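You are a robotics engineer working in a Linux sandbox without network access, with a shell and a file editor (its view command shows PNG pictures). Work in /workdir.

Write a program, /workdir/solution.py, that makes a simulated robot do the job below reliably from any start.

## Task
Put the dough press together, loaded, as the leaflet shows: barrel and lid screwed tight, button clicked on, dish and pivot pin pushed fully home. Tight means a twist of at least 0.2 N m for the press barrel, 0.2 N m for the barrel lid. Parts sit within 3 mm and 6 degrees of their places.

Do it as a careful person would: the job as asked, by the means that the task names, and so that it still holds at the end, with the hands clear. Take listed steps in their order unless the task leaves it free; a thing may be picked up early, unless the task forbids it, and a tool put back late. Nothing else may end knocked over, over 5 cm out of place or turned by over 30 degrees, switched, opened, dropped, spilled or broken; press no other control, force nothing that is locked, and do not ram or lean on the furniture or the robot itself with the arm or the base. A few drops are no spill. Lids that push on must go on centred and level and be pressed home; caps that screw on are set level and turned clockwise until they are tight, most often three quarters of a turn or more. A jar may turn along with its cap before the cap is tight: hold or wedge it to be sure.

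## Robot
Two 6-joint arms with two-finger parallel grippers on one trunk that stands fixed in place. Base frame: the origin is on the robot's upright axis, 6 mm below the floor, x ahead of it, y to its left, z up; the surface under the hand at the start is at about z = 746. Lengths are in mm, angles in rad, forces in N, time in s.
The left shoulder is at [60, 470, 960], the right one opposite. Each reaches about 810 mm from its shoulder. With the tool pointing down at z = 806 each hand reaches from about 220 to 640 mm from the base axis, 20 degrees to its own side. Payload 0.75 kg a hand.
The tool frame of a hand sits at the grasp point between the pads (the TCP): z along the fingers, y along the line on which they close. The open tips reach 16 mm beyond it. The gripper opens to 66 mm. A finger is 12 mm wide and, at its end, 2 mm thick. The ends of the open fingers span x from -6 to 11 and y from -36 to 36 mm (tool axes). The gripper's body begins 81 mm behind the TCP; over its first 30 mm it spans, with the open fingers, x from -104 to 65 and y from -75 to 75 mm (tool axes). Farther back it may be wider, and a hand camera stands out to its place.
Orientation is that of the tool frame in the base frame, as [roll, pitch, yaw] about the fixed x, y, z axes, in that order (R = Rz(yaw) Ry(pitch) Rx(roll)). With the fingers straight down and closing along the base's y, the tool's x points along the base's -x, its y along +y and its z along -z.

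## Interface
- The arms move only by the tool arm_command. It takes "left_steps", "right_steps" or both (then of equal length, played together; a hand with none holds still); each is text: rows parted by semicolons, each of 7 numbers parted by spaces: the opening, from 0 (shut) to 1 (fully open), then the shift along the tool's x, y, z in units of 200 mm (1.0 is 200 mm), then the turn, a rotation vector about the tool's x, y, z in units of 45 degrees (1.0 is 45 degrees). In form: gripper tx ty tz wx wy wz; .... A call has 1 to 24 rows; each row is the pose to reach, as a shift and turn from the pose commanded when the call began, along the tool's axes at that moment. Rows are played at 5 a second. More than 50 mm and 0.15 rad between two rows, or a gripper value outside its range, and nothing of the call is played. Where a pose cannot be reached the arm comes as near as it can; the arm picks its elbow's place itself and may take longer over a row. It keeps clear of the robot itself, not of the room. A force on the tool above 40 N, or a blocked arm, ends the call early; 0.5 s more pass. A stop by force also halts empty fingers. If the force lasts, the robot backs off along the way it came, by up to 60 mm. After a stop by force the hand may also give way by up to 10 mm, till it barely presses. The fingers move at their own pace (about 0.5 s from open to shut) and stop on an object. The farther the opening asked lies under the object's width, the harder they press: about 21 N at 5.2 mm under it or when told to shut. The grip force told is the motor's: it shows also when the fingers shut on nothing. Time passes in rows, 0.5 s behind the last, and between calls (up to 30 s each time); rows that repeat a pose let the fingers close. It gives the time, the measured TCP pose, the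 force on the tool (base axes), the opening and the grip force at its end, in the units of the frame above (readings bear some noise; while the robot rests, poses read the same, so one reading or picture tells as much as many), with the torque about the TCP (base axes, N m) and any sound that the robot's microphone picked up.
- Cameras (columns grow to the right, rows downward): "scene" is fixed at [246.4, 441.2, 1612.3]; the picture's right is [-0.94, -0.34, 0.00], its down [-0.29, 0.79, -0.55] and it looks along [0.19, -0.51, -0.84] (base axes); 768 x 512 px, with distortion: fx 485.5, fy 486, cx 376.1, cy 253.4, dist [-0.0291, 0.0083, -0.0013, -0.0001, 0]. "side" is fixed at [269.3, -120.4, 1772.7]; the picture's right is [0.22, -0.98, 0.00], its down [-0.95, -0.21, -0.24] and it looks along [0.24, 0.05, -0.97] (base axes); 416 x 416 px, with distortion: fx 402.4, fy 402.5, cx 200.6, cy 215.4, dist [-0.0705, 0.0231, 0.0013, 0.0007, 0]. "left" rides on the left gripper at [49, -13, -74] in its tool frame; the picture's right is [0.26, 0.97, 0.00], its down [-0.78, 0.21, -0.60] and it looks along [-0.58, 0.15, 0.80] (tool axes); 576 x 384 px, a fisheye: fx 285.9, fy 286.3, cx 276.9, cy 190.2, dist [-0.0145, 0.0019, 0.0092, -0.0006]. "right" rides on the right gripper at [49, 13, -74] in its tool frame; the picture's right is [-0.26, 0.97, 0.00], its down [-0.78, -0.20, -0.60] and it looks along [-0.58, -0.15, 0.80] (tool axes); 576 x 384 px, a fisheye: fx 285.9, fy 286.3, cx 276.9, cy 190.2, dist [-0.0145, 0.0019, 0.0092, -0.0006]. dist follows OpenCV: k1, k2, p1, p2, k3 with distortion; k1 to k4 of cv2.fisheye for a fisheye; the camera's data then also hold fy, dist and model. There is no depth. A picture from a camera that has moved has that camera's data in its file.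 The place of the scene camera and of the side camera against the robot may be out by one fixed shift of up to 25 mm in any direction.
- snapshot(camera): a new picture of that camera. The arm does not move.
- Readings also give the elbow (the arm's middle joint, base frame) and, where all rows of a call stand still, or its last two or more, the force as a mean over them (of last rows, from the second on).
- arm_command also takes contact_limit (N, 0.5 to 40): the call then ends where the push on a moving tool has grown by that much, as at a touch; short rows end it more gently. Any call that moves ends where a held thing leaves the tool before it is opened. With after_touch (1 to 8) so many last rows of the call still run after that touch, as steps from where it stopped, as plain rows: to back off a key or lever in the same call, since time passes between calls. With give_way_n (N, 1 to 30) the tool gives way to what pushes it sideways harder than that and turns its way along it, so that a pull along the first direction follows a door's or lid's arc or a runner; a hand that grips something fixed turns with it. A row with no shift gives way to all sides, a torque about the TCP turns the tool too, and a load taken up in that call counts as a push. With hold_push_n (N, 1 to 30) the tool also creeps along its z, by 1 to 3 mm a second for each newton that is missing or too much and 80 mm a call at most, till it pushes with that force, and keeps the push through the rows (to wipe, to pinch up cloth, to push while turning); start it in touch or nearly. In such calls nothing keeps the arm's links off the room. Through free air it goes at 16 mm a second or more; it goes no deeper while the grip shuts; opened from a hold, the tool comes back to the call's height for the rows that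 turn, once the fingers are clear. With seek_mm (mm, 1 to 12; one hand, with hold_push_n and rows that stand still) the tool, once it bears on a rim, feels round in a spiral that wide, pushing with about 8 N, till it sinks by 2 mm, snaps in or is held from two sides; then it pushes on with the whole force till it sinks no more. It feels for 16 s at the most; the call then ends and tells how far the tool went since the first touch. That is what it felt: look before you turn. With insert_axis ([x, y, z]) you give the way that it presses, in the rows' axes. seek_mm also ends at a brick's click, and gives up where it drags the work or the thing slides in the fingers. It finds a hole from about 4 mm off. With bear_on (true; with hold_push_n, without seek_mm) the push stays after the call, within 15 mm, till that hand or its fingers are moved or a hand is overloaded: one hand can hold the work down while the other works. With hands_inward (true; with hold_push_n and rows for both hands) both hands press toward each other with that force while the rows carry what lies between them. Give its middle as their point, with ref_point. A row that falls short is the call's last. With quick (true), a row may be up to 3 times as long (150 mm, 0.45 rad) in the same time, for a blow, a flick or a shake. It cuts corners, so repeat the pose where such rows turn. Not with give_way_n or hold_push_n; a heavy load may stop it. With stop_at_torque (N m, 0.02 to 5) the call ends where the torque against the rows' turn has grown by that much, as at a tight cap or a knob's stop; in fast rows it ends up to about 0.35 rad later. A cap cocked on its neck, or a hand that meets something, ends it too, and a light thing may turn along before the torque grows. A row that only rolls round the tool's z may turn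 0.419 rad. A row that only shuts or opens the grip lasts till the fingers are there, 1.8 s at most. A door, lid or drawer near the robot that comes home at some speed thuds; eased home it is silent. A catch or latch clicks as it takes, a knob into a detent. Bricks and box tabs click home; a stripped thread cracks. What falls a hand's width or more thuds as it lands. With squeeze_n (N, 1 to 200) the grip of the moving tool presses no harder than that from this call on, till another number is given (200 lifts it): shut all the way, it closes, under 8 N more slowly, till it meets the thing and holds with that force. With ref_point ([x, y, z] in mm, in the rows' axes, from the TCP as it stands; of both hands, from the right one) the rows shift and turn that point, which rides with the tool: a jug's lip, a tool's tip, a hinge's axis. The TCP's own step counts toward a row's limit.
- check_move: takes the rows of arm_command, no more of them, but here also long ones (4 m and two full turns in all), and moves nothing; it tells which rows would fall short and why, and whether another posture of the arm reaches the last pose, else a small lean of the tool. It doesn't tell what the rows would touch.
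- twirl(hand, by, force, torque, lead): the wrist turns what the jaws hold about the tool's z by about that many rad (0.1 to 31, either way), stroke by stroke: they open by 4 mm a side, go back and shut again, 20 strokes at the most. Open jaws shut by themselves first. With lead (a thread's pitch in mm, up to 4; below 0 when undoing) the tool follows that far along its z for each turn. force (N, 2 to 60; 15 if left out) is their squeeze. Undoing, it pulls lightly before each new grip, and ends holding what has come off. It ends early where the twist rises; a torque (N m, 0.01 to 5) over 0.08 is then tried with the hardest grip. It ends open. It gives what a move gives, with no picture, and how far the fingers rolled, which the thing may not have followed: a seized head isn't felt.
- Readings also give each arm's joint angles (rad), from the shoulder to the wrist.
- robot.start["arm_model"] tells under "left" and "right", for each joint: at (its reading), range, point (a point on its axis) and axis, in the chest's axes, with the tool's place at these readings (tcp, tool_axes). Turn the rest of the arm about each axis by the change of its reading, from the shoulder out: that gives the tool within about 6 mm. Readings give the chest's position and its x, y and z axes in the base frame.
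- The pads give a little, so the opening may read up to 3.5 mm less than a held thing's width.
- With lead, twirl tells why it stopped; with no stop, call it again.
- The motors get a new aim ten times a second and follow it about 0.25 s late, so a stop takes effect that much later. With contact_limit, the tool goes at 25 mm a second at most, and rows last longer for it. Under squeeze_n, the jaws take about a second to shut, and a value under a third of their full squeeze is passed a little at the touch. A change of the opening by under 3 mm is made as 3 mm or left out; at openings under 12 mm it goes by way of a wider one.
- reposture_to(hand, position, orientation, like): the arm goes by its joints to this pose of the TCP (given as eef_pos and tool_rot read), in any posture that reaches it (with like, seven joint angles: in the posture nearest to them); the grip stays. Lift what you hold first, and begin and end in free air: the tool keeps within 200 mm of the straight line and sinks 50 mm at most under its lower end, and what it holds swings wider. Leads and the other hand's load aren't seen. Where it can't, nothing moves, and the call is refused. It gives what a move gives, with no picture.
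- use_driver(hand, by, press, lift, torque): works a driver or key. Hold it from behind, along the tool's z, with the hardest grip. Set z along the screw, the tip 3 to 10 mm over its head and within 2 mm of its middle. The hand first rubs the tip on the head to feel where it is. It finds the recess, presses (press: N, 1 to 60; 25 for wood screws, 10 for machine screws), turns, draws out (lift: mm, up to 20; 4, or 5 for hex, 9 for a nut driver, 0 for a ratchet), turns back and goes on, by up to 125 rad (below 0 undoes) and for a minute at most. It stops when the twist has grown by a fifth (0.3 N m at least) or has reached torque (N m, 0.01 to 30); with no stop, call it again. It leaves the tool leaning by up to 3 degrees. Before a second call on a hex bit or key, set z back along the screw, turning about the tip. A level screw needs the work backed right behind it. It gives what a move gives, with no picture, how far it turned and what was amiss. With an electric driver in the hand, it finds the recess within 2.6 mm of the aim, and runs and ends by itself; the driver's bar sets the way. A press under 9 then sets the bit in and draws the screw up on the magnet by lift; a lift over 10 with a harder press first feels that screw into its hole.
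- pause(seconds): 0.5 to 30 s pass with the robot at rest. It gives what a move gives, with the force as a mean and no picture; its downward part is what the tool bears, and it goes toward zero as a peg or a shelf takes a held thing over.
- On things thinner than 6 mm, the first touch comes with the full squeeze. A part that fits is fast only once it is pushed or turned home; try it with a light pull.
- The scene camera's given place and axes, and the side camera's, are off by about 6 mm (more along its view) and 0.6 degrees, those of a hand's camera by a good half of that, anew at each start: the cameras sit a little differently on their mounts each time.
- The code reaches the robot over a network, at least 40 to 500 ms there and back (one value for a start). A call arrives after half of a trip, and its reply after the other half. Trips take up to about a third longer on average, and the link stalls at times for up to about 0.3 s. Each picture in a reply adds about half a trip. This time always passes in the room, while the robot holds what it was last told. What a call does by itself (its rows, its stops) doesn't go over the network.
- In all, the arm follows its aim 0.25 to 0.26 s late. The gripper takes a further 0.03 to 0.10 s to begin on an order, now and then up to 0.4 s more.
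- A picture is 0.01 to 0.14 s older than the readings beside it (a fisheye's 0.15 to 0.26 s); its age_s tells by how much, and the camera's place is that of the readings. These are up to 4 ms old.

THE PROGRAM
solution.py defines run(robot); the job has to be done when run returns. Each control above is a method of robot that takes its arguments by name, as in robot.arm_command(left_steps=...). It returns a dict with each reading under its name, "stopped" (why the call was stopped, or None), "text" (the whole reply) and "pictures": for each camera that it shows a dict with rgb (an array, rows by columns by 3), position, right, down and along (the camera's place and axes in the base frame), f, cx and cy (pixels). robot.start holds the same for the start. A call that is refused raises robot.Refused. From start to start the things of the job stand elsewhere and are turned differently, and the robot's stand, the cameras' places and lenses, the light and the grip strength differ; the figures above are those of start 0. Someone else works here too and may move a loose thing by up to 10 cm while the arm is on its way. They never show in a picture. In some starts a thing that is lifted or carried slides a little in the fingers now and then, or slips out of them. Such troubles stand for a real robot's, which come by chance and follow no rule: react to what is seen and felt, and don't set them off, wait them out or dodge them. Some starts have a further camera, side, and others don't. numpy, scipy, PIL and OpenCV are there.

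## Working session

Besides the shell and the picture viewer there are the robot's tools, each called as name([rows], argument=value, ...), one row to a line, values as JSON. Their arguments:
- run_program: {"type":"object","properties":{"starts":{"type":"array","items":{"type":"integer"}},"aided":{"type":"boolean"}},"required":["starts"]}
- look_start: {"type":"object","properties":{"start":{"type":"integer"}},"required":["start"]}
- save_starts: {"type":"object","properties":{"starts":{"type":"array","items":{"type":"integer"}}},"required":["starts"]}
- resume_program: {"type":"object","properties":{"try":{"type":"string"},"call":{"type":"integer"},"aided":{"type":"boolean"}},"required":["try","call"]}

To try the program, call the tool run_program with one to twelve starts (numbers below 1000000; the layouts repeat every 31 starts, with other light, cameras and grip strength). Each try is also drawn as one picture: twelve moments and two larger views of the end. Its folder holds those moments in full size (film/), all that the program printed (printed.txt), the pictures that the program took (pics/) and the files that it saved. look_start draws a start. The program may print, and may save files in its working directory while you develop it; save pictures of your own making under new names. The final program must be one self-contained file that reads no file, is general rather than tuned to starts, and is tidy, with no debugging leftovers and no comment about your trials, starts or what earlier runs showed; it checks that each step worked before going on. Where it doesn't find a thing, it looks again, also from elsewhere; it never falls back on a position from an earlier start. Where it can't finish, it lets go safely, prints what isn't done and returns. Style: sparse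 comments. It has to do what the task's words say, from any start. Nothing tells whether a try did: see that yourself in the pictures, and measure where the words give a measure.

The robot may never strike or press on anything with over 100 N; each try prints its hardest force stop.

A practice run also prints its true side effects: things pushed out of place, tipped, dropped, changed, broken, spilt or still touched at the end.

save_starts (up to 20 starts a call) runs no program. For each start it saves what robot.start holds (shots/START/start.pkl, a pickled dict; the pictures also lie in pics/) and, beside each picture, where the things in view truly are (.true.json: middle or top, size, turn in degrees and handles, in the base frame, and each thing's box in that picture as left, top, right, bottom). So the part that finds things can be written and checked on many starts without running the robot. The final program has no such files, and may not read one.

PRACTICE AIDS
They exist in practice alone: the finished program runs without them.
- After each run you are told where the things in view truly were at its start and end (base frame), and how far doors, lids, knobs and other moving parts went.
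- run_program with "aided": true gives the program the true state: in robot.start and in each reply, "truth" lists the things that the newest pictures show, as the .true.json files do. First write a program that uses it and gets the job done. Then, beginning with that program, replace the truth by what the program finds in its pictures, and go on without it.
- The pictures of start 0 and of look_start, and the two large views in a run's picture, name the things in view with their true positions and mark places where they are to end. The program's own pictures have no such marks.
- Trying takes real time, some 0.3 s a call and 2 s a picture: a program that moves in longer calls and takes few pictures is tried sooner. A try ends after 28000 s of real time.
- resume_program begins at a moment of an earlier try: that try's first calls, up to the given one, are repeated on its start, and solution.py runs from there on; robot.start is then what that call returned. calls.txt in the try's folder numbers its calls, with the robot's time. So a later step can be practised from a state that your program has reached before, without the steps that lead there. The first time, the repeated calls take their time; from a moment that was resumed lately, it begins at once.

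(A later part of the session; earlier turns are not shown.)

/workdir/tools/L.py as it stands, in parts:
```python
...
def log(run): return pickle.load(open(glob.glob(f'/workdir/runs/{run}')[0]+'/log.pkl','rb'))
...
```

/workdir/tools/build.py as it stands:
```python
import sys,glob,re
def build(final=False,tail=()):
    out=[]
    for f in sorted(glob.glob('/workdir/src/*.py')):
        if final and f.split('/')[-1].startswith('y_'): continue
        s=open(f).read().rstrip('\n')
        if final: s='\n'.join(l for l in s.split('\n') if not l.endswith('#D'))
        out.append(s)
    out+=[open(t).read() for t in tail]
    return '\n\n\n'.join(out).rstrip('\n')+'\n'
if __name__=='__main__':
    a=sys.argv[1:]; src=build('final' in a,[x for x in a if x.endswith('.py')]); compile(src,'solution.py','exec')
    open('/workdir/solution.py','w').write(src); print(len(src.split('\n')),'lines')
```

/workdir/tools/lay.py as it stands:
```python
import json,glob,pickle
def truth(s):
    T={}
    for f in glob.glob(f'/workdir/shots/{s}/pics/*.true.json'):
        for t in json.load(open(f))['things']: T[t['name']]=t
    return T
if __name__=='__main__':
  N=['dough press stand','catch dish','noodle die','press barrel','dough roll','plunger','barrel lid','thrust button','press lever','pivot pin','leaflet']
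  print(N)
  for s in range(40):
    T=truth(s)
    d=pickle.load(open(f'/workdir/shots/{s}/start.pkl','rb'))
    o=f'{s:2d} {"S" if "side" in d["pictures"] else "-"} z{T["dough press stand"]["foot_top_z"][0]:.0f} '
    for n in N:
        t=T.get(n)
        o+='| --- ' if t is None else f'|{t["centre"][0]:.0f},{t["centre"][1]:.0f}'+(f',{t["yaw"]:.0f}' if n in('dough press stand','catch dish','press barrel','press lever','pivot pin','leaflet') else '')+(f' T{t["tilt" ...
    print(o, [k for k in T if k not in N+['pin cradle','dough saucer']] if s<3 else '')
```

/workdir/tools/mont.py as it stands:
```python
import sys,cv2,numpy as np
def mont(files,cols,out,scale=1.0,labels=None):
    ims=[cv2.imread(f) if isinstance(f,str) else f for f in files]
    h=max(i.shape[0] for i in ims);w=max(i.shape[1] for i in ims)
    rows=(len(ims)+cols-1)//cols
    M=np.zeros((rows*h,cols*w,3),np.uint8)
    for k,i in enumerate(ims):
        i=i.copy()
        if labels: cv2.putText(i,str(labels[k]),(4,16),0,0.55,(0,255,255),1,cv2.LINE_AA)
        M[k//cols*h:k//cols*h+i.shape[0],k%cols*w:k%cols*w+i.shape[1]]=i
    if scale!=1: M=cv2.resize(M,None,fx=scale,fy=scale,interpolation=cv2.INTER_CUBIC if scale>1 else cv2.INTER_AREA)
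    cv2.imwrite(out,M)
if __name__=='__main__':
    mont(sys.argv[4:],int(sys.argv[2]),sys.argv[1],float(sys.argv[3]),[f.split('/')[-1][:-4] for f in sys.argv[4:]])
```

```bash
cd /workdir && ls runs/011_start5/film; cat > /tmp/a.py <<'E'
import sys; sys.path.insert(0,'/workdir/tools')
from L import *
for r in ('5','16','6'):
  M=[l for l in log('011_start'+r) if l[0]=='move']
  k=max(i for i,l in enumerate(M) if l[5][l[1]+'_finger_force']>10)
  for l in M[k-2:k+2]:
    d=l[5]; h=l[1]; t=d['truth'][0]; print(r,d['t'],len(l[3]),d[h+'_eef_pos'],d[h+'_tool_rot'],d[h+'_gripper_width'],d[h+'_contact_force'],d[h+'_moment'],(l[3][-1]-l[4])*1e3,t['centre'],t['yaw'],t['tilt'])
E
python3 /tmp/a.py
```

```text
00_0s.png
01_3s.png
02_19s.png
03_27s.png
04_34s.png
05_50s.png
06_55s.png
07_68s.png
08_78s.png
09_85s.png
10_98s.png
11_103s.png
5 78.2 24 [446.7, 32.9, 904.2] [-3.089, 0.33, 1.857] 30.8 [-3.1, 6.7, 0.0] [-0.04, -0.24, 0.3] [-10.63 -14.13 -24.07 -13.84  15.41  14.5 ] [397.0, 24.0, 847.0] 30.0 0
5 80.6 8 [414.6, -21.1, 904.7] [-3.086, 0.326, 1.609] 23.0 [0.9, 3.8, -0.7] [-0.12, -0.13, 0.07] [-16.96 -15.   -20.1  -12.85   7.44  -1.06] [365.0, -1.0, 847.0] 14.0 0
5 81.5 1 [414.7, -21.2, 904.7] [-3.086, 0.327, 1.607] 23.0 [-0.7, 0.9, -0.2] [-0.15, -0.08, 0.01] [ -1.3  -16.65  -8.24   0.65   0.62  -3.86] [365.0, -1.0, 847.0] 14.0 0
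5 82.9 3 [415.1, -20.6, 904.4] [-3.089, 0.323, 1.608] 66.0 [-5.2, 5.0, -1.4] [-0.14, -0.03, 0.02] [ -0.8  -16.48  -8.6   -4.78   0.19  -0.67] [365.0, -1.0, 847.0] 14.0 0
16 80.5 5 [531.2, 118.9, 901.1] [3.106, 0.37, -2.963] 26.6 [-2.7, 3.3, 3.7] [-0.04, -0.06, 0.1] [ -2.25 -13.08  12.15   1.09 -12.32  -0.83] [477.0, 100.0, 835.0] 9.0 0
16 85.8 24 [414.7, 18.4, 897.6] [-3.14, 0.33, 2.04] 0.0 [2.5, -2.3, 1.4] [0.14, 0.16, 0.0] [ -34.09   71.11 -160.16  -76.66   84.44  186.82] [394.0, 21.0, 835.0] -34.0 0
16 87.8 1 [414.9, 18.4, 897.6] [-3.14, 0.33, 2.044] 0.0 [1.5, -1.2, -0.3] [0.12, 0.04, -0.01] [ -0.83 -27.24  -3.9    0.2   -3.26  -1.65] [394.0, 21.0, 835.0] -34.0 0
16 89.7 3 [412.6, 17.4, 898.3] [-3.142, 0.328, 2.04] 65.9 [-0.7, 0.2, -0.6] [0.12, 0.2, -0.02] [  4.32 -25.09  -4.83  -3.26  -5.81   1.48] [403.0, 22.0, 835.0] -37.0 0
6 145.1 5 [550.5, -21.9, 910.8] [3.081, 0.733, -3.14] 33.9 [-0.5, 0.8, 9.5] [0.09, 0.24, 0.03] [  0.98 -10.64   2.86  -1.92  -8.7   -0.17] [546.0, 27.0, 844.0] -85.0 0
6 148.5 17 [433.0, -34.3, 914.4] [3.073, 0.737, 3.14] 0.0 [-0.4, -1.8, -0.7] [0.13, 0.02, 0.02] [  19.23 -146.25  180.64  -23.94 -155.84  -59.98] [491.0, 11.0, 844.0] -89.0 0
6 150.3 1 [433.6, -34.9, 914.7] [3.073, 0.738, 3.136] 0.0 [2.9, 3.4, 0.5] [-0.12, 0.06, -0.15] [  1.04 -25.9   -5.04  -1.29   1.27  -4.5 ] [491.0, 11.0, 844.0] -89.0 0
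6 152.2 3 [432.8, -35.2, 914.0] [3.079, 0.735, 3.141] 65.9 [-0.9, -0.8, -0.6] [-0.01, 0.07, 0.0] [  0.2  -26.32  -5.18  -4.78  -1.82   0.34] [491.0, 11.0, 844.0] -89.0 0
```

View /workdir/runs/011_start5/film.png

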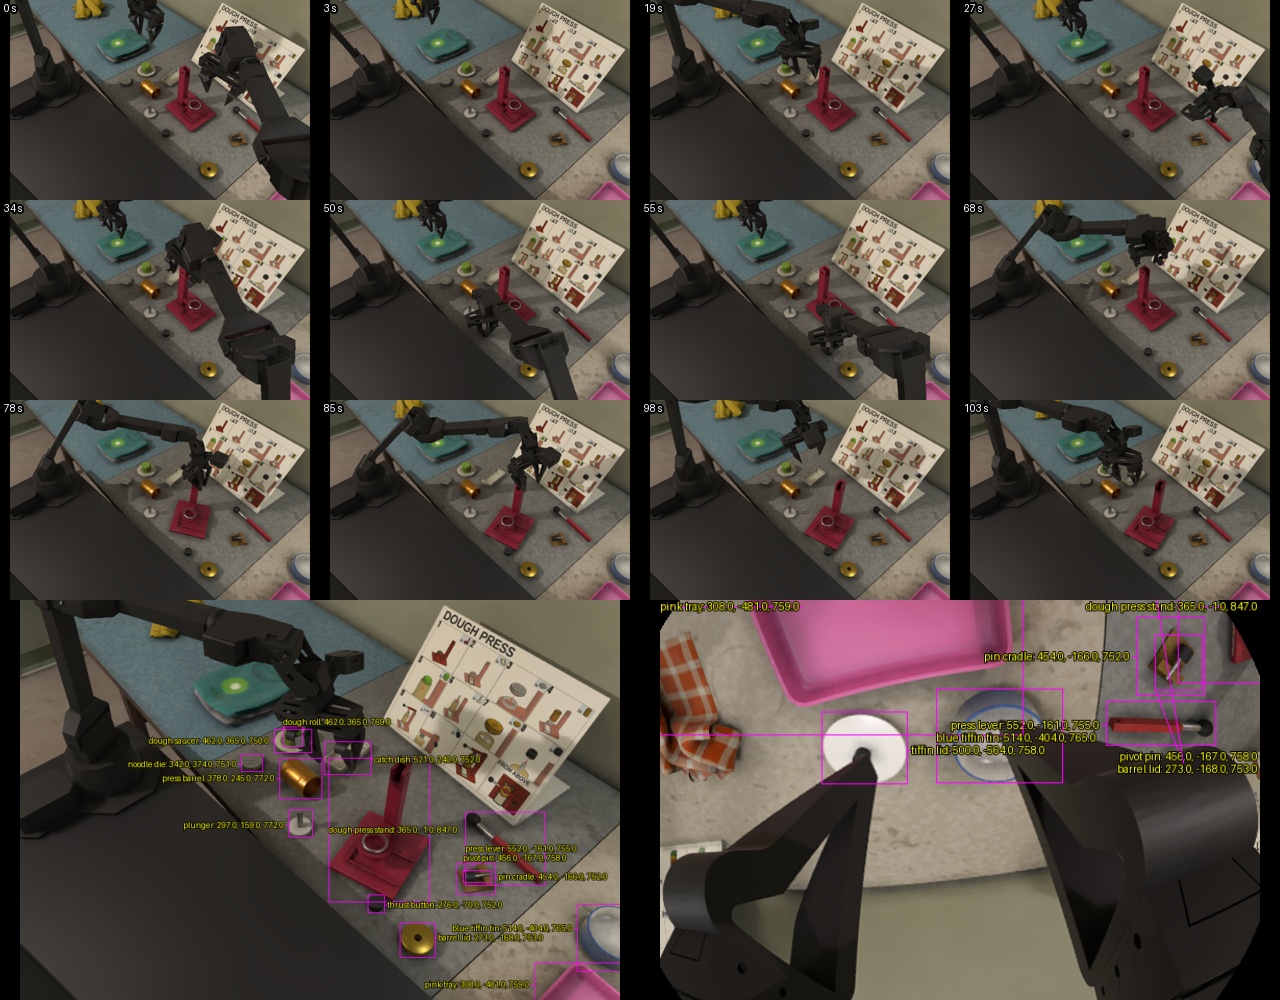

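```bash
cd /workdir && wc -l src/*.py dev/*.py tools/*.py
```

```text
    95 src/a_math.py
   215 src/b_solids.py
    39 src/c_hand.py
   219 src/d_track.py
   169 src/e_arm.py
    55 src/f_calibration.py
    69 src/g_parts.py
    87 src/h_bench.py
    92 src/i_sight.py
   140 src/j_handling.py
   144 src/k_stand.py
    51 src/l_steps.py
    75 src/y_debug.py
   156 dev/edge0.py
    41 dev/fake.py
    22 dev/fit_err.py
    48 dev/fit_finger.py
    47 dev/fit_parts.py
    28 dev/fit_stand.py
    29 dev/old_shapes.py
    19 dev/plan_all.py
    33 dev/t1.py
    66 dev/t_asm.py
    19 dev/t_id.py
    51 dev/t_parts.py
    14 dev/t_search.py
    14 dev/vis0.py
    95 dev/x.py
    51 tools/L.py
    13 tools/build.py
     8 tools/ed.py
    24 tools/fit_finger.py
    17 tools/lay.py
    14 tools/mont.py
  2259 total
```

```bash
cd /workdir && cat src/a_math.py src/b_solids.py src/c_hand.py src/g_parts.py
```

```text
"""Assemble the dough press: dish, die, barrel, dough, plunger, lid, button, lever, pin.

Lengths are in mm. Poses are 4 x 4 matrices in the base frame. The stand serves as the
calibration target for the arms, and every part is measured in the hand before it is fitted.
"""
import functools
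import itertools

import cv2
import numpy as np
from numpy.linalg import inv, norm
from scipy.optimize import least_squares
from scipy.spatial import ConvexHull
from scipy.spatial.transform import Rotation

rad, deg = np.radians, np.degrees
UP = np.array([0., 0., 1.])
TWIST_UNITS = np.array([1, 1, 1, .01, .01, .01])


class Trouble(Exception):
    """A step did not work out."""


def shift(x=0., y=0., z=0.):
    T = np.eye(4)
    T[:3, 3] = x, y, z
    return T


def turn(axis, angle):
    T = np.eye(4)
    i, j = (axis + 1) % 3, (axis + 2) % 3
    T[i, i] = T[j, j] = np.cos(angle)
    T[j, i] = np.sin(angle)
    T[i, j] = -T[j, i]
    return T


def rx(angle):
    return turn(0, angle)


def ry(angle):
    return turn(1, angle)


def rz(angle):
    return turn(2, angle)


def frame(R, p):
    T = np.eye(4)
    T[:3, :3] = R[:3, :3]
    T[:3, 3] = p
    return T


def twist(v):
    """The pose for a shift v[:3] and a rotation vector v[3:]."""
    return frame(cv2.Rodrigues(np.array(v[3:6], float))[0], v[:3])


def untwist(T):
    return np.r_[T[:3, 3], Rotation.from_matrix(T[:3, :3]).as_rotvec()]


def place(T, points):
    return np.asarray(points, float) @ T[:3, :3].T + T[:3, 3]


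def unit(v):
    return v / (norm(v, axis=-1, keepdims=True) + 1e-12)


def wrap(angle, period=2 * np.pi):
    return (angle + period / 2) % period - period / 2


def heading(T, axis=0):
    return np.arctan2(T[1, axis], T[0, axis])


def between(A, B, t):
    spin = untwist(B @ inv(A))[3:]
    return frame(twist(np.r_[0, 0, 0, spin * t]) @ A, A[:3, 3] * (1 - t) + B[:3, 3] * t)


def lean(a, b):
    return np.arccos(np.clip(unit(a) @ unit(b), -1, 1))


def swing(a, b):
    """The shortest rotation that takes direction a to direction b."""
    return twist(np.r_[0, 0, 0, unit(np.cross(a, b)) * lean(a, b)])
# ---------------------------------------------------------------- solids
# edges(eye, step) gives points on visible edges, with tangents and outward directions.
# hit(eye, rays, shrink) gives the ray parameter of the first hit; gap(points) a distance.

class Box:
    def __init__(self, tint, x, y, z, bevel=0., trim=0.):
        self.tint, self.bevel, self.trim = tint, bevel, trim
        self.ends = np.array([sorted(x), sorted(y), sorted(z)], float).T

    def edges(self, eye, step):
        out = []
        for a, i, j in itertools.product(range(3), (0, 1), (0, 1)):
            u, v = (a + 1) % 3, (a + 2) % 3
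            away, along = np.zeros(3), np.eye(3)[a]
            away[u], away[v] = 2 * i - 1, 2 * j - 1
            corner = self.ends[0] + along * self.trim
            corner[u], corner[v] = self.ends[i, u], self.ends[j, v]
            facing = ((eye - corner) * away > 0).sum()
            length = self.ends[1, a] - self.ends[0, a] - 2 * self.trim
            if facing == 0 or length <= 0:
                continue
            if self.bevel:
                graze = unit(np.cross(along, eye - corner))
                graze = unit(away) if facing == 2 else graze * np.sign(graze @ away)
                corner = corner + self.bevel * (graze - away)
            n = max(1, int(length / step))
            points = corner + np.outer((np.arange(n) + .5) / n * length, along)
            out.append((points, np.tile(along, (n, 1)), np.tile(away, (n, 1))))
        return out

    def hit(self, eye, rays, shrink):
        a, b = (self.ends[0] + shrink - eye) / rays, (self.ends[1] - shrink - eye) / rays
        near, far = np.minimum(a, b).max(1), np.maximum(a, b).min(1)
        return np.where((near < far) & (near > 0), near, np.inf)

    def gap(self, points):
        d = np.maximum(self.ends[0] - points, points - self.ends[1])
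        return norm(np.maximum(d, 0), axis=-1) + np.minimum(d.max(-1), 0)


class Tube:
    def __init__(self, tint, radius, z, bore=0., bevel=0.):
        self.tint, self.radius, self.z, self.bore, self.bevel = tint, radius, z, bore, bevel

    def edges(self, eye, step):
        out = []
        for radius, side in ((self.radius, 1), (self.bore, -1))[:1 + (self.bore > 0)]:
            n = max(12, int(2 * np.pi * radius / step))
            a = np.arange(n) * 2 * np.pi / n
            radial, along = np.c_[np.cos(a), np.sin(a), 0 * a], np.c_[-np.sin(a), np.cos(a), 0 * a]
            for z, up in zip(self.z, (-1, 1)):
                points, away = radial * radius + UP * z, radial * side + UP * up
                wall, face = ((eye - points) * radial).sum(1) * side > 0, (eye[2] - z) * up > 0
                if self.bevel and side > 0:
                    graze = unit(np.cross(along, eye - points))
                    graze *= np.sign((graze * away).sum(1))[:, None]
                    points = points + self.bevel * (np.where((wall & face)[:, None], unit(away), graze) - away)
                out.append((points[wall | face], along[wall | face], away[wall | face]))
        reach, n = norm(eye[:2]), int((self.z[1] - self.z[0] - 2 * self.bevel) / step)
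        if reach > 1.05 * self.radius and n > 0:
            heights = np.linspace(self.z[0] + self.bevel, self.z[1] - self.bevel, 2 * n + 1)[1::2]
            for side in (-1, 1):
                a = np.arctan2(eye[1], eye[0]) + side * np.arccos(self.radius / reach)
                radial = np.tile([np.cos(a), np.sin(a), 0], (n, 1))
                out.append((radial * self.radius + np.outer(heights, UP), np.tile(UP, (n, 1)), radial))
        return out

    def hit(self, eye, rays, shrink):
        square = rays[:, 0] ** 2 + rays[:, 1] ** 2 + 1e-12
        middle = -(rays[:, :2] @ eye[:2]) / square

        def span(radius):
            half = np.sqrt(np.maximum(middle ** 2 - (eye[:2] @ eye[:2] - radius ** 2) / square, 0))
            return middle - half, middle + half

        a, b = (self.z[0] + shrink - eye[2]) / rays[:, 2], (self.z[1] - shrink - eye[2]) / rays[:, 2]
        near, far = span(self.radius - shrink)
        near, far = np.maximum(np.minimum(a, b), near), np.minimum(np.maximum(a, b), far)
        if self.bore:
            a, b = span(self.bore + shrink)
            near = np.where((near > a) & (near < b), b, near)
        return np.where((near < far) & (near > 0), near, np.inf)

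    def gap(self, points):
        a = np.hypot(points[..., 0], points[..., 1]) - self.radius
        b = np.maximum(self.z[0] - points[..., 2], points[..., 2] - self.z[1])
        return np.hypot(np.maximum(a, 0), np.maximum(b, 0)) + np.minimum(np.maximum(a, b), 0)


class Ball:
    def __init__(self, tint, radius, middle):
        self.tint, self.radius, self.middle = tint, radius, np.array(middle, float)

    def edges(self, eye, step):
        view, ratio = unit(eye - self.middle), self.radius / norm(eye - self.middle)
        first, n = unit(np.cross(view, [.1, .9, .2])), max(12, int(2 * np.pi * self.radius / step))
        a = np.arange(n) * 2 * np.pi / n
        radial = np.outer(np.cos(a), first) + np.outer(np.sin(a), np.cross(view, first))
        away = radial * np.sqrt(1 - ratio ** 2) + view * ratio
        return [(self.middle + away * self.radius, np.cross(view, radial), away)]

    def hit(self, eye, rays, shrink):
        eye, square = eye - self.middle, (rays ** 2).sum(1)
        middle = -(rays @ eye) / square
        half = middle ** 2 - (eye @ eye - (self.radius - shrink) ** 2) / square
        return np.where((half > 0) & (middle > 0), middle - np.sqrt(np.maximum(half, 0)), np.inf)

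    def gap(self, points):
        return norm(points - self.middle, axis=-1) - self.radius


class Holes:
    """Round dark marks on the plane z = 0."""
    tint = 'hole'

    def __init__(self, radius, middles=((0, 0, 0),)):
        self.radius, self.middles = radius, np.array(middles, float)

    def edges(self, eye, step):
        if unit(eye)[2] < .2:
            return []
        n = max(4, int(12 * self.radius / step))
        a = np.tile(np.arange(n) * 2 * np.pi / n, len(self.middles))
        radial, along = np.c_[np.cos(a), np.sin(a), 0 * a], np.c_[-np.sin(a), np.cos(a), 0 * a]
        return [(np.repeat(self.middles, n, 0) + radial * self.radius, along, radial)]

    def hit(self, eye, rays, shrink):
        return np.full(len(rays), np.inf)

    def gap(self, points):
        return np.full(points.shape[:-1], np.inf)


class Hull:
    """A convex solid that only hides or obstructs."""
    tint = 'none'

    def __init__(self, corners):
        self.planes = np.unique(ConvexHull(corners).equations.round(4), axis=0)

    def edges(self, eye, step):
        return []

    def hit(self, eye, rays, shrink):
        slope = rays @ self.planes[:, :3].T
        t = -(self.planes[:, :3] @ eye + self.planes[:, 3] + shrink) / slope
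        near, far = np.where(slope < 0, t, 0).max(1), np.where(slope > 0, t, np.inf).min(1)
        return np.where(near < far, near, np.inf)

    def gap(self, points):
        return (points @ self.planes[:, :3].T + self.planes[:, 3]).max(-1)


class Wire:
    """A lone straight edge."""

    def __init__(self, tint, start, end, away):
        self.tint, self.start, self.end, self.away = tint, np.array(start, float), np.array(end, float), away

    def edges(self, eye, step):
        n = max(4, int(norm(self.end - self.start) / step))
        points = np.linspace(self.start, self.end, n)
        return [(points, np.tile(unit(self.end - self.start), (n, 1)), np.tile(self.away, (n, 1)))]

    hit, gap = Holes.hit, Holes.gap


class Rim:
    """A level, rounded rectangular edge; side 1 has its face inside, side -1 outside."""

    def __init__(self, tint, half, corner, z, side=1, up=1):
        self.tint, self.side, self.up, self.inner, self.corner, self.z = tint, side, up, np.array(half) - corner, corner, z

    def edges(self, eye, step):
        out = []
        for quarter in range(4):
            (a, b), R = self.inner[::1 - 2 * (quarter % 2)], rz(quarter * np.pi / 2)[:3, :3].T
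            n, m = int(2 * b / step) + 1, int(1.6 * self.corner / step) + 1
            angle = np.r_[np.zeros(n), (np.arange(m) + .5) / m * np.pi / 2]
            radial = np.c_[np.cos(angle), np.sin(angle), 0 * angle]
            middle = np.c_[0 * angle + a, np.r_[np.linspace(-b, b, n), np.full(m, b)], 0 * angle + self.z]
            out.append(((middle + radial * self.corner) @ R, np.cross(UP, radial) @ R, (radial * self.side + UP * self.up) @ R))
        return out

    hit, gap = Holes.hit, Holes.gap


class Placed:
    def __init__(self, solid, at):
        self.solid, self.tint, self.at, self.back = solid, solid.tint, at, inv(at)

    def edges(self, eye, step):
        R = self.at[:3, :3].T
        return [(place(self.at, points), along @ R, away @ R)
                for points, along, away in self.solid.edges(place(self.back, eye), step)]

    def hit(self, eye, rays, shrink):
        return self.solid.hit(place(self.back, eye), rays @ self.at[:3, :3], shrink)

    def gap(self, points):
        return self.solid.gap(place(self.back, points))


def placed(shape, at):
    return [Placed(solid, at) for solid in shape]


def circle(count, radius, z=0.):
    a = np.arange(count) * 2 * np.pi / count
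    return np.c_[radius * np.cos(a), radius * np.sin(a), 0 * a + z]


def hits(shape, eye, rays, shrink=0.):
    with np.errstate(all='ignore'):
        return np.array([solid.hit(eye, rays, shrink) for solid in shape])
# ---------------------------------------------------------------- the hand

# Cross-sections of a finger in the tool frame: z, x from, x to, y from, y to (y beyond its pad).
FINGER = np.array([(16, -1.1, 8.3, 0, 2.5), (-25, -15.7, 17, 3.8, 19.7), (-54, -27, 27, 7, 28), (-81, -27, 27, 7, 30)])
FINGER_EDGES = [((-1.8, .06, 14), (-23.9, 6.1, -48), (-1, 0, 0)), ((.8, -.13, 16), (6.4, -.13, 16), (0, 0, 1)),
                ((7.51, 4.67, -28), (10.04, 6.13, -41.5), (-1, 0, 0)), ((11.6, 6.47, -44.3), (17.9, 7.4, -51.1), (-1, 0, 0)),
                ((4, 7.52, -55.44), (16, 7.52, -55.44), (0, 0, 1)), ((9.17, 3.74, 13), (16.92, 19.66, -25), (1, 1, 0))]
PALM = [((-25, 30), (-75, 75), (-105, -81)), ((-110, -25), (-25, 25), (-145, -81)),
        ((30, 65), (-28, 28), (-100, -70)), ((-33, 33), (-30, 30), (-220, -105))]
OPEN = 66.
PAD = shift(3.6, 0, 11)


def finger_sections(opening, side, heights):
    x0, x1, y0, y1 = (np.interp(-np.array(heights), -FINGER[:, 0], FINGER[:, i]) for i in range(1, 5))
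    return np.concatenate([np.c_[x, side * (y + opening / 2), heights] for x in (x0, (x0 + x1) / 2, x1) for y in (y0, y1)])


def finger_edges(opening):
    return [Wire('dark', *((np.array(ends) + [0, opening / 2, 0]) * [1, side, 1]), np.array(away) * [1, side, 1])
            for *ends, away in FINGER_EDGES for side in (-1, 1)]


def finger_solids(opening):
    return [Hull(finger_sections(opening, side, (16, -25, -54, -68))) for side in (-1, 1)]


def box_points(ends, pitch=20):
    grid = np.array(list(itertools.product(*(np.linspace(a, b, 2 + int((b - a) / pitch)) for a, b in ends))))
    return grid[((grid == grid.min(0)) | (grid == grid.max(0))).any(1)]


PALM_POINTS = np.concatenate([box_points(ends) for ends in PALM])


@functools.lru_cache(64)
def finger_points(opening, tips=True):
    heights = (16, 8, 0) * tips + (-10, -22, -36, -52, -66)
    return np.concatenate([finger_sections(opening, side, heights) for side in (-1, 1)])
# ---------------------------------------------------------------- the things

def pinches(point, azimuths, tilts, cost=0.):
    """Grasps with the pads at the point: the tool's pose in the part's frame, and a cost."""
    return [(aimed(point, rad(azimuth), rad(tilt)) @ inv(PAD), cost) for azimuth in azimuths for tilt in tilts]


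class Thing:
    """rest is its pose as it lies on the table; twins are the turns that leave it looking the same."""

    def __init__(self, name, shape, rest=np.eye(4), twins=(np.eye(4),), width=0., grasps=(), squeeze=200):
        self.name, self.shape, self.rest, self.twins = name, shape, rest, twins
        self.width, self.grasps, self.squeeze, self.opening = width, grasps, squeeze, min(OPEN, width + 18)
        eyes = np.array([(1, 1, 1), (-1, -1, 1), (1, -1, -1), (-1, 1, -1)]) * 900.
        points = np.concatenate([edge[0] for solid in shape for eye in eyes for edge in solid.edges(eye, 12)])
        self.points = points[np.unique((points / 4).round(), axis=0, return_index=True)[1]]
        self.middle = (points.min(0) + points.max(0)) / 2
        self.radius = norm(points - self.middle, axis=1).max()

    def gap(self, pose, points, limit=60.):
        local = (points - pose[:3, 3]) @ pose[:3, :3]
        local = local[norm(local - self.middle, axis=1) < self.radius + limit]
        return min(limit, *(solid.gap(local).min() for solid in self.shape)) if len(local) else limit


SPINS = [rz(rad(angle)) for angle in range(0, 360, 15)]
TILTS = (0, 12, 22, 32, 42, 50, -15, -30)

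# The stand's origin lies on the table under the ring, with the column towards +x.
PIVOT = shift(72.3, 0, 193.5)
STAND = Thing('stand', [
    Box('red', (-60, 105), (-75, 65), (3.7, 13), 1), Box('red', (56.8, 89.8), (-12.95, 12.95), (13, 175.4), 1),
    Box('red', (58.5, 90.1), (7, 13.4), (175.4, 205.8)), Box('red', (58.5, 90.1), (-7, -13.4), (175.4, 205.8)),
    Box('red', (81, 91.3), (-7, 7), (175.4, 204.2)), Box('red', (30, 56.8), (-10.9, 10.9), (44.7, 61)),
    Tube('red', 32, (50.3, 61.2), 20), Tube('steel', 24.35, (61.2, 69.1), 19.75),
    Box('red', (-34, -31), (-71, 42), (13, 16.5)), Box('red', (31, 34), (-71, 42), (13, 16.5)),
    Box('red', (-31, 31), (36.8, 42.3), (13, 21.5)),
    *(Placed(Holes(3.7), PIVOT @ shift(y=-13.4 * side) @ rx(side * np.pi / 2)) for side in (-1, 1))])

DISH_RIMS = [Rim('white', (27.6, 56.6), 7.9, 17, 1, 0), Rim('white', (24.9, 53.9), 5.2, 17, -1, 0),
             Rim('grey', (26.3, 55.3), 6.9, 1, 1, -1)]
DISH = Thing('dish', DISH_RIMS + [Hull(np.concatenate([edge[0] for rim in DISH_RIMS[::2] for edge in rim.edges(None, 6)]))],
             twins=SPINS[::12], width=55, grasps=pinches((0, -40, 11), (90, 270), (0, 12, 22, 32, -15, -30)))
DIE = Thing('die', [Tube('grey', 23.8, (3.8, 14.4), bevel=.6), Tube('grey', 19, (0, 3.8)),
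                    Placed(Holes(1.15, np.concatenate([circle(max(1, 6 * i), 5.75 * i) for i in range(4)])), shift(z=14.4))],
            twins=SPINS, width=47.6, grasps=pinches((0, 0, 10.5), [0], TILTS))
BARREL = Thing('barrel', [Tube('gold', 28.45, (-38, 38), 25.1, .5)], shift(z=28.7) @ ry(np.pi / 2),
               SPINS + [rx(np.pi) @ spin for spin in SPINS], 57,
               pinches((0, 0, 8), [0], (-35, -45, -55, -65, 35, 45, 55)) + pinches((0, 0, 28), [0], TILTS[:4]))
DOUGH = Thing('dough', [Tube('green', 21.7, (4.5, 36.2)), Tube('green', 17.6, (36.2, 40.2)), Tube('green', 17.6, (0, 4.5))],
              twins=SPINS, width=43.4, grasps=pinches((0, 0, 33), [0], TILTS), squeeze=4)
PLUNGER = Thing('plunger', [Tube('white', 24.7, (0, 7.2), bevel=.6), Tube('grey', 6, (7.2, 57), bevel=1.5)],
                twins=SPINS, width=12, grasps=pinches((0, 0, 36), [0], TILTS))
LID = Thing('lid', [Tube('gold', 28.6, (6.8, 19), 6.5, .7), Tube('gold', 24.3, (0, 6.8), 6.5)],
            twins=SPINS, width=57.2, grasps=pinches((0, 0, 14), [0], TILTS))
BUTTON = Thing('button', [Tube('black', 13.85, (0, 16.3), bevel=.8)],
               twins=SPINS, width=27.7, grasps=pinches((0, 0, 10), [0], TILTS))
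LEVER_HOLE = shift(88.2)
LEVER = Thing('lever', [Box('red', (-24.2, 96.2), (-6.1, 6.1), (-7.85, 7.85), .6), Ball('black', 13.95, (-81.5, 0, 0)),
                        Placed(Tube('grey', 5.5, (-69, -24.2)), ry(np.pi / 2)),
                        *(Placed(Holes(3.45), LEVER_HOLE @ shift(y=-6.1 * side) @ rx(side * np.pi / 2)) for side in (-1, 1))],
              shift(z=11) @ ry(rad(2.2)), width=12.2, grasps=pinches((12, 0, 1), (0, 180), TILTS + (-42,)))
PIN = Thing('pin', placed([Tube('black', 9.75, (-25.5, -8.4), bevel=.8), Tube('grey', 3, (-8.4, 25.6), bevel=1)], ry(np.pi / 2)),
            shift(z=14.4), [rx(rad(angle)) for angle in (0, -12, 12, -24, 24)], 19.5, pinches((-17, 0, 0), (0, 180), TILTS))
CRADLE = Thing('cradle', [Box('wood', (-32.4, 27.8), (-25.2, 25.2), (0, 3)),
                          *(Box('wood', (7.9, 21.7), (3.4 * side, 25.2 * side), (3, 15.4)) for side in (-1, 1))])
SAUCER = Thing('saucer', [Tube('white', 45, (9, 13), 36), Tube('white', 36, (0, 5))])
LEAFLET = Thing('leaflet', [Placed(Box('white', (0, 3), (-210, 210), (0, 280)), ry(rad(20)))])
HAND = Thing('hand', [Box('none', *ends) for ends in PALM] + finger_solids(30))
```

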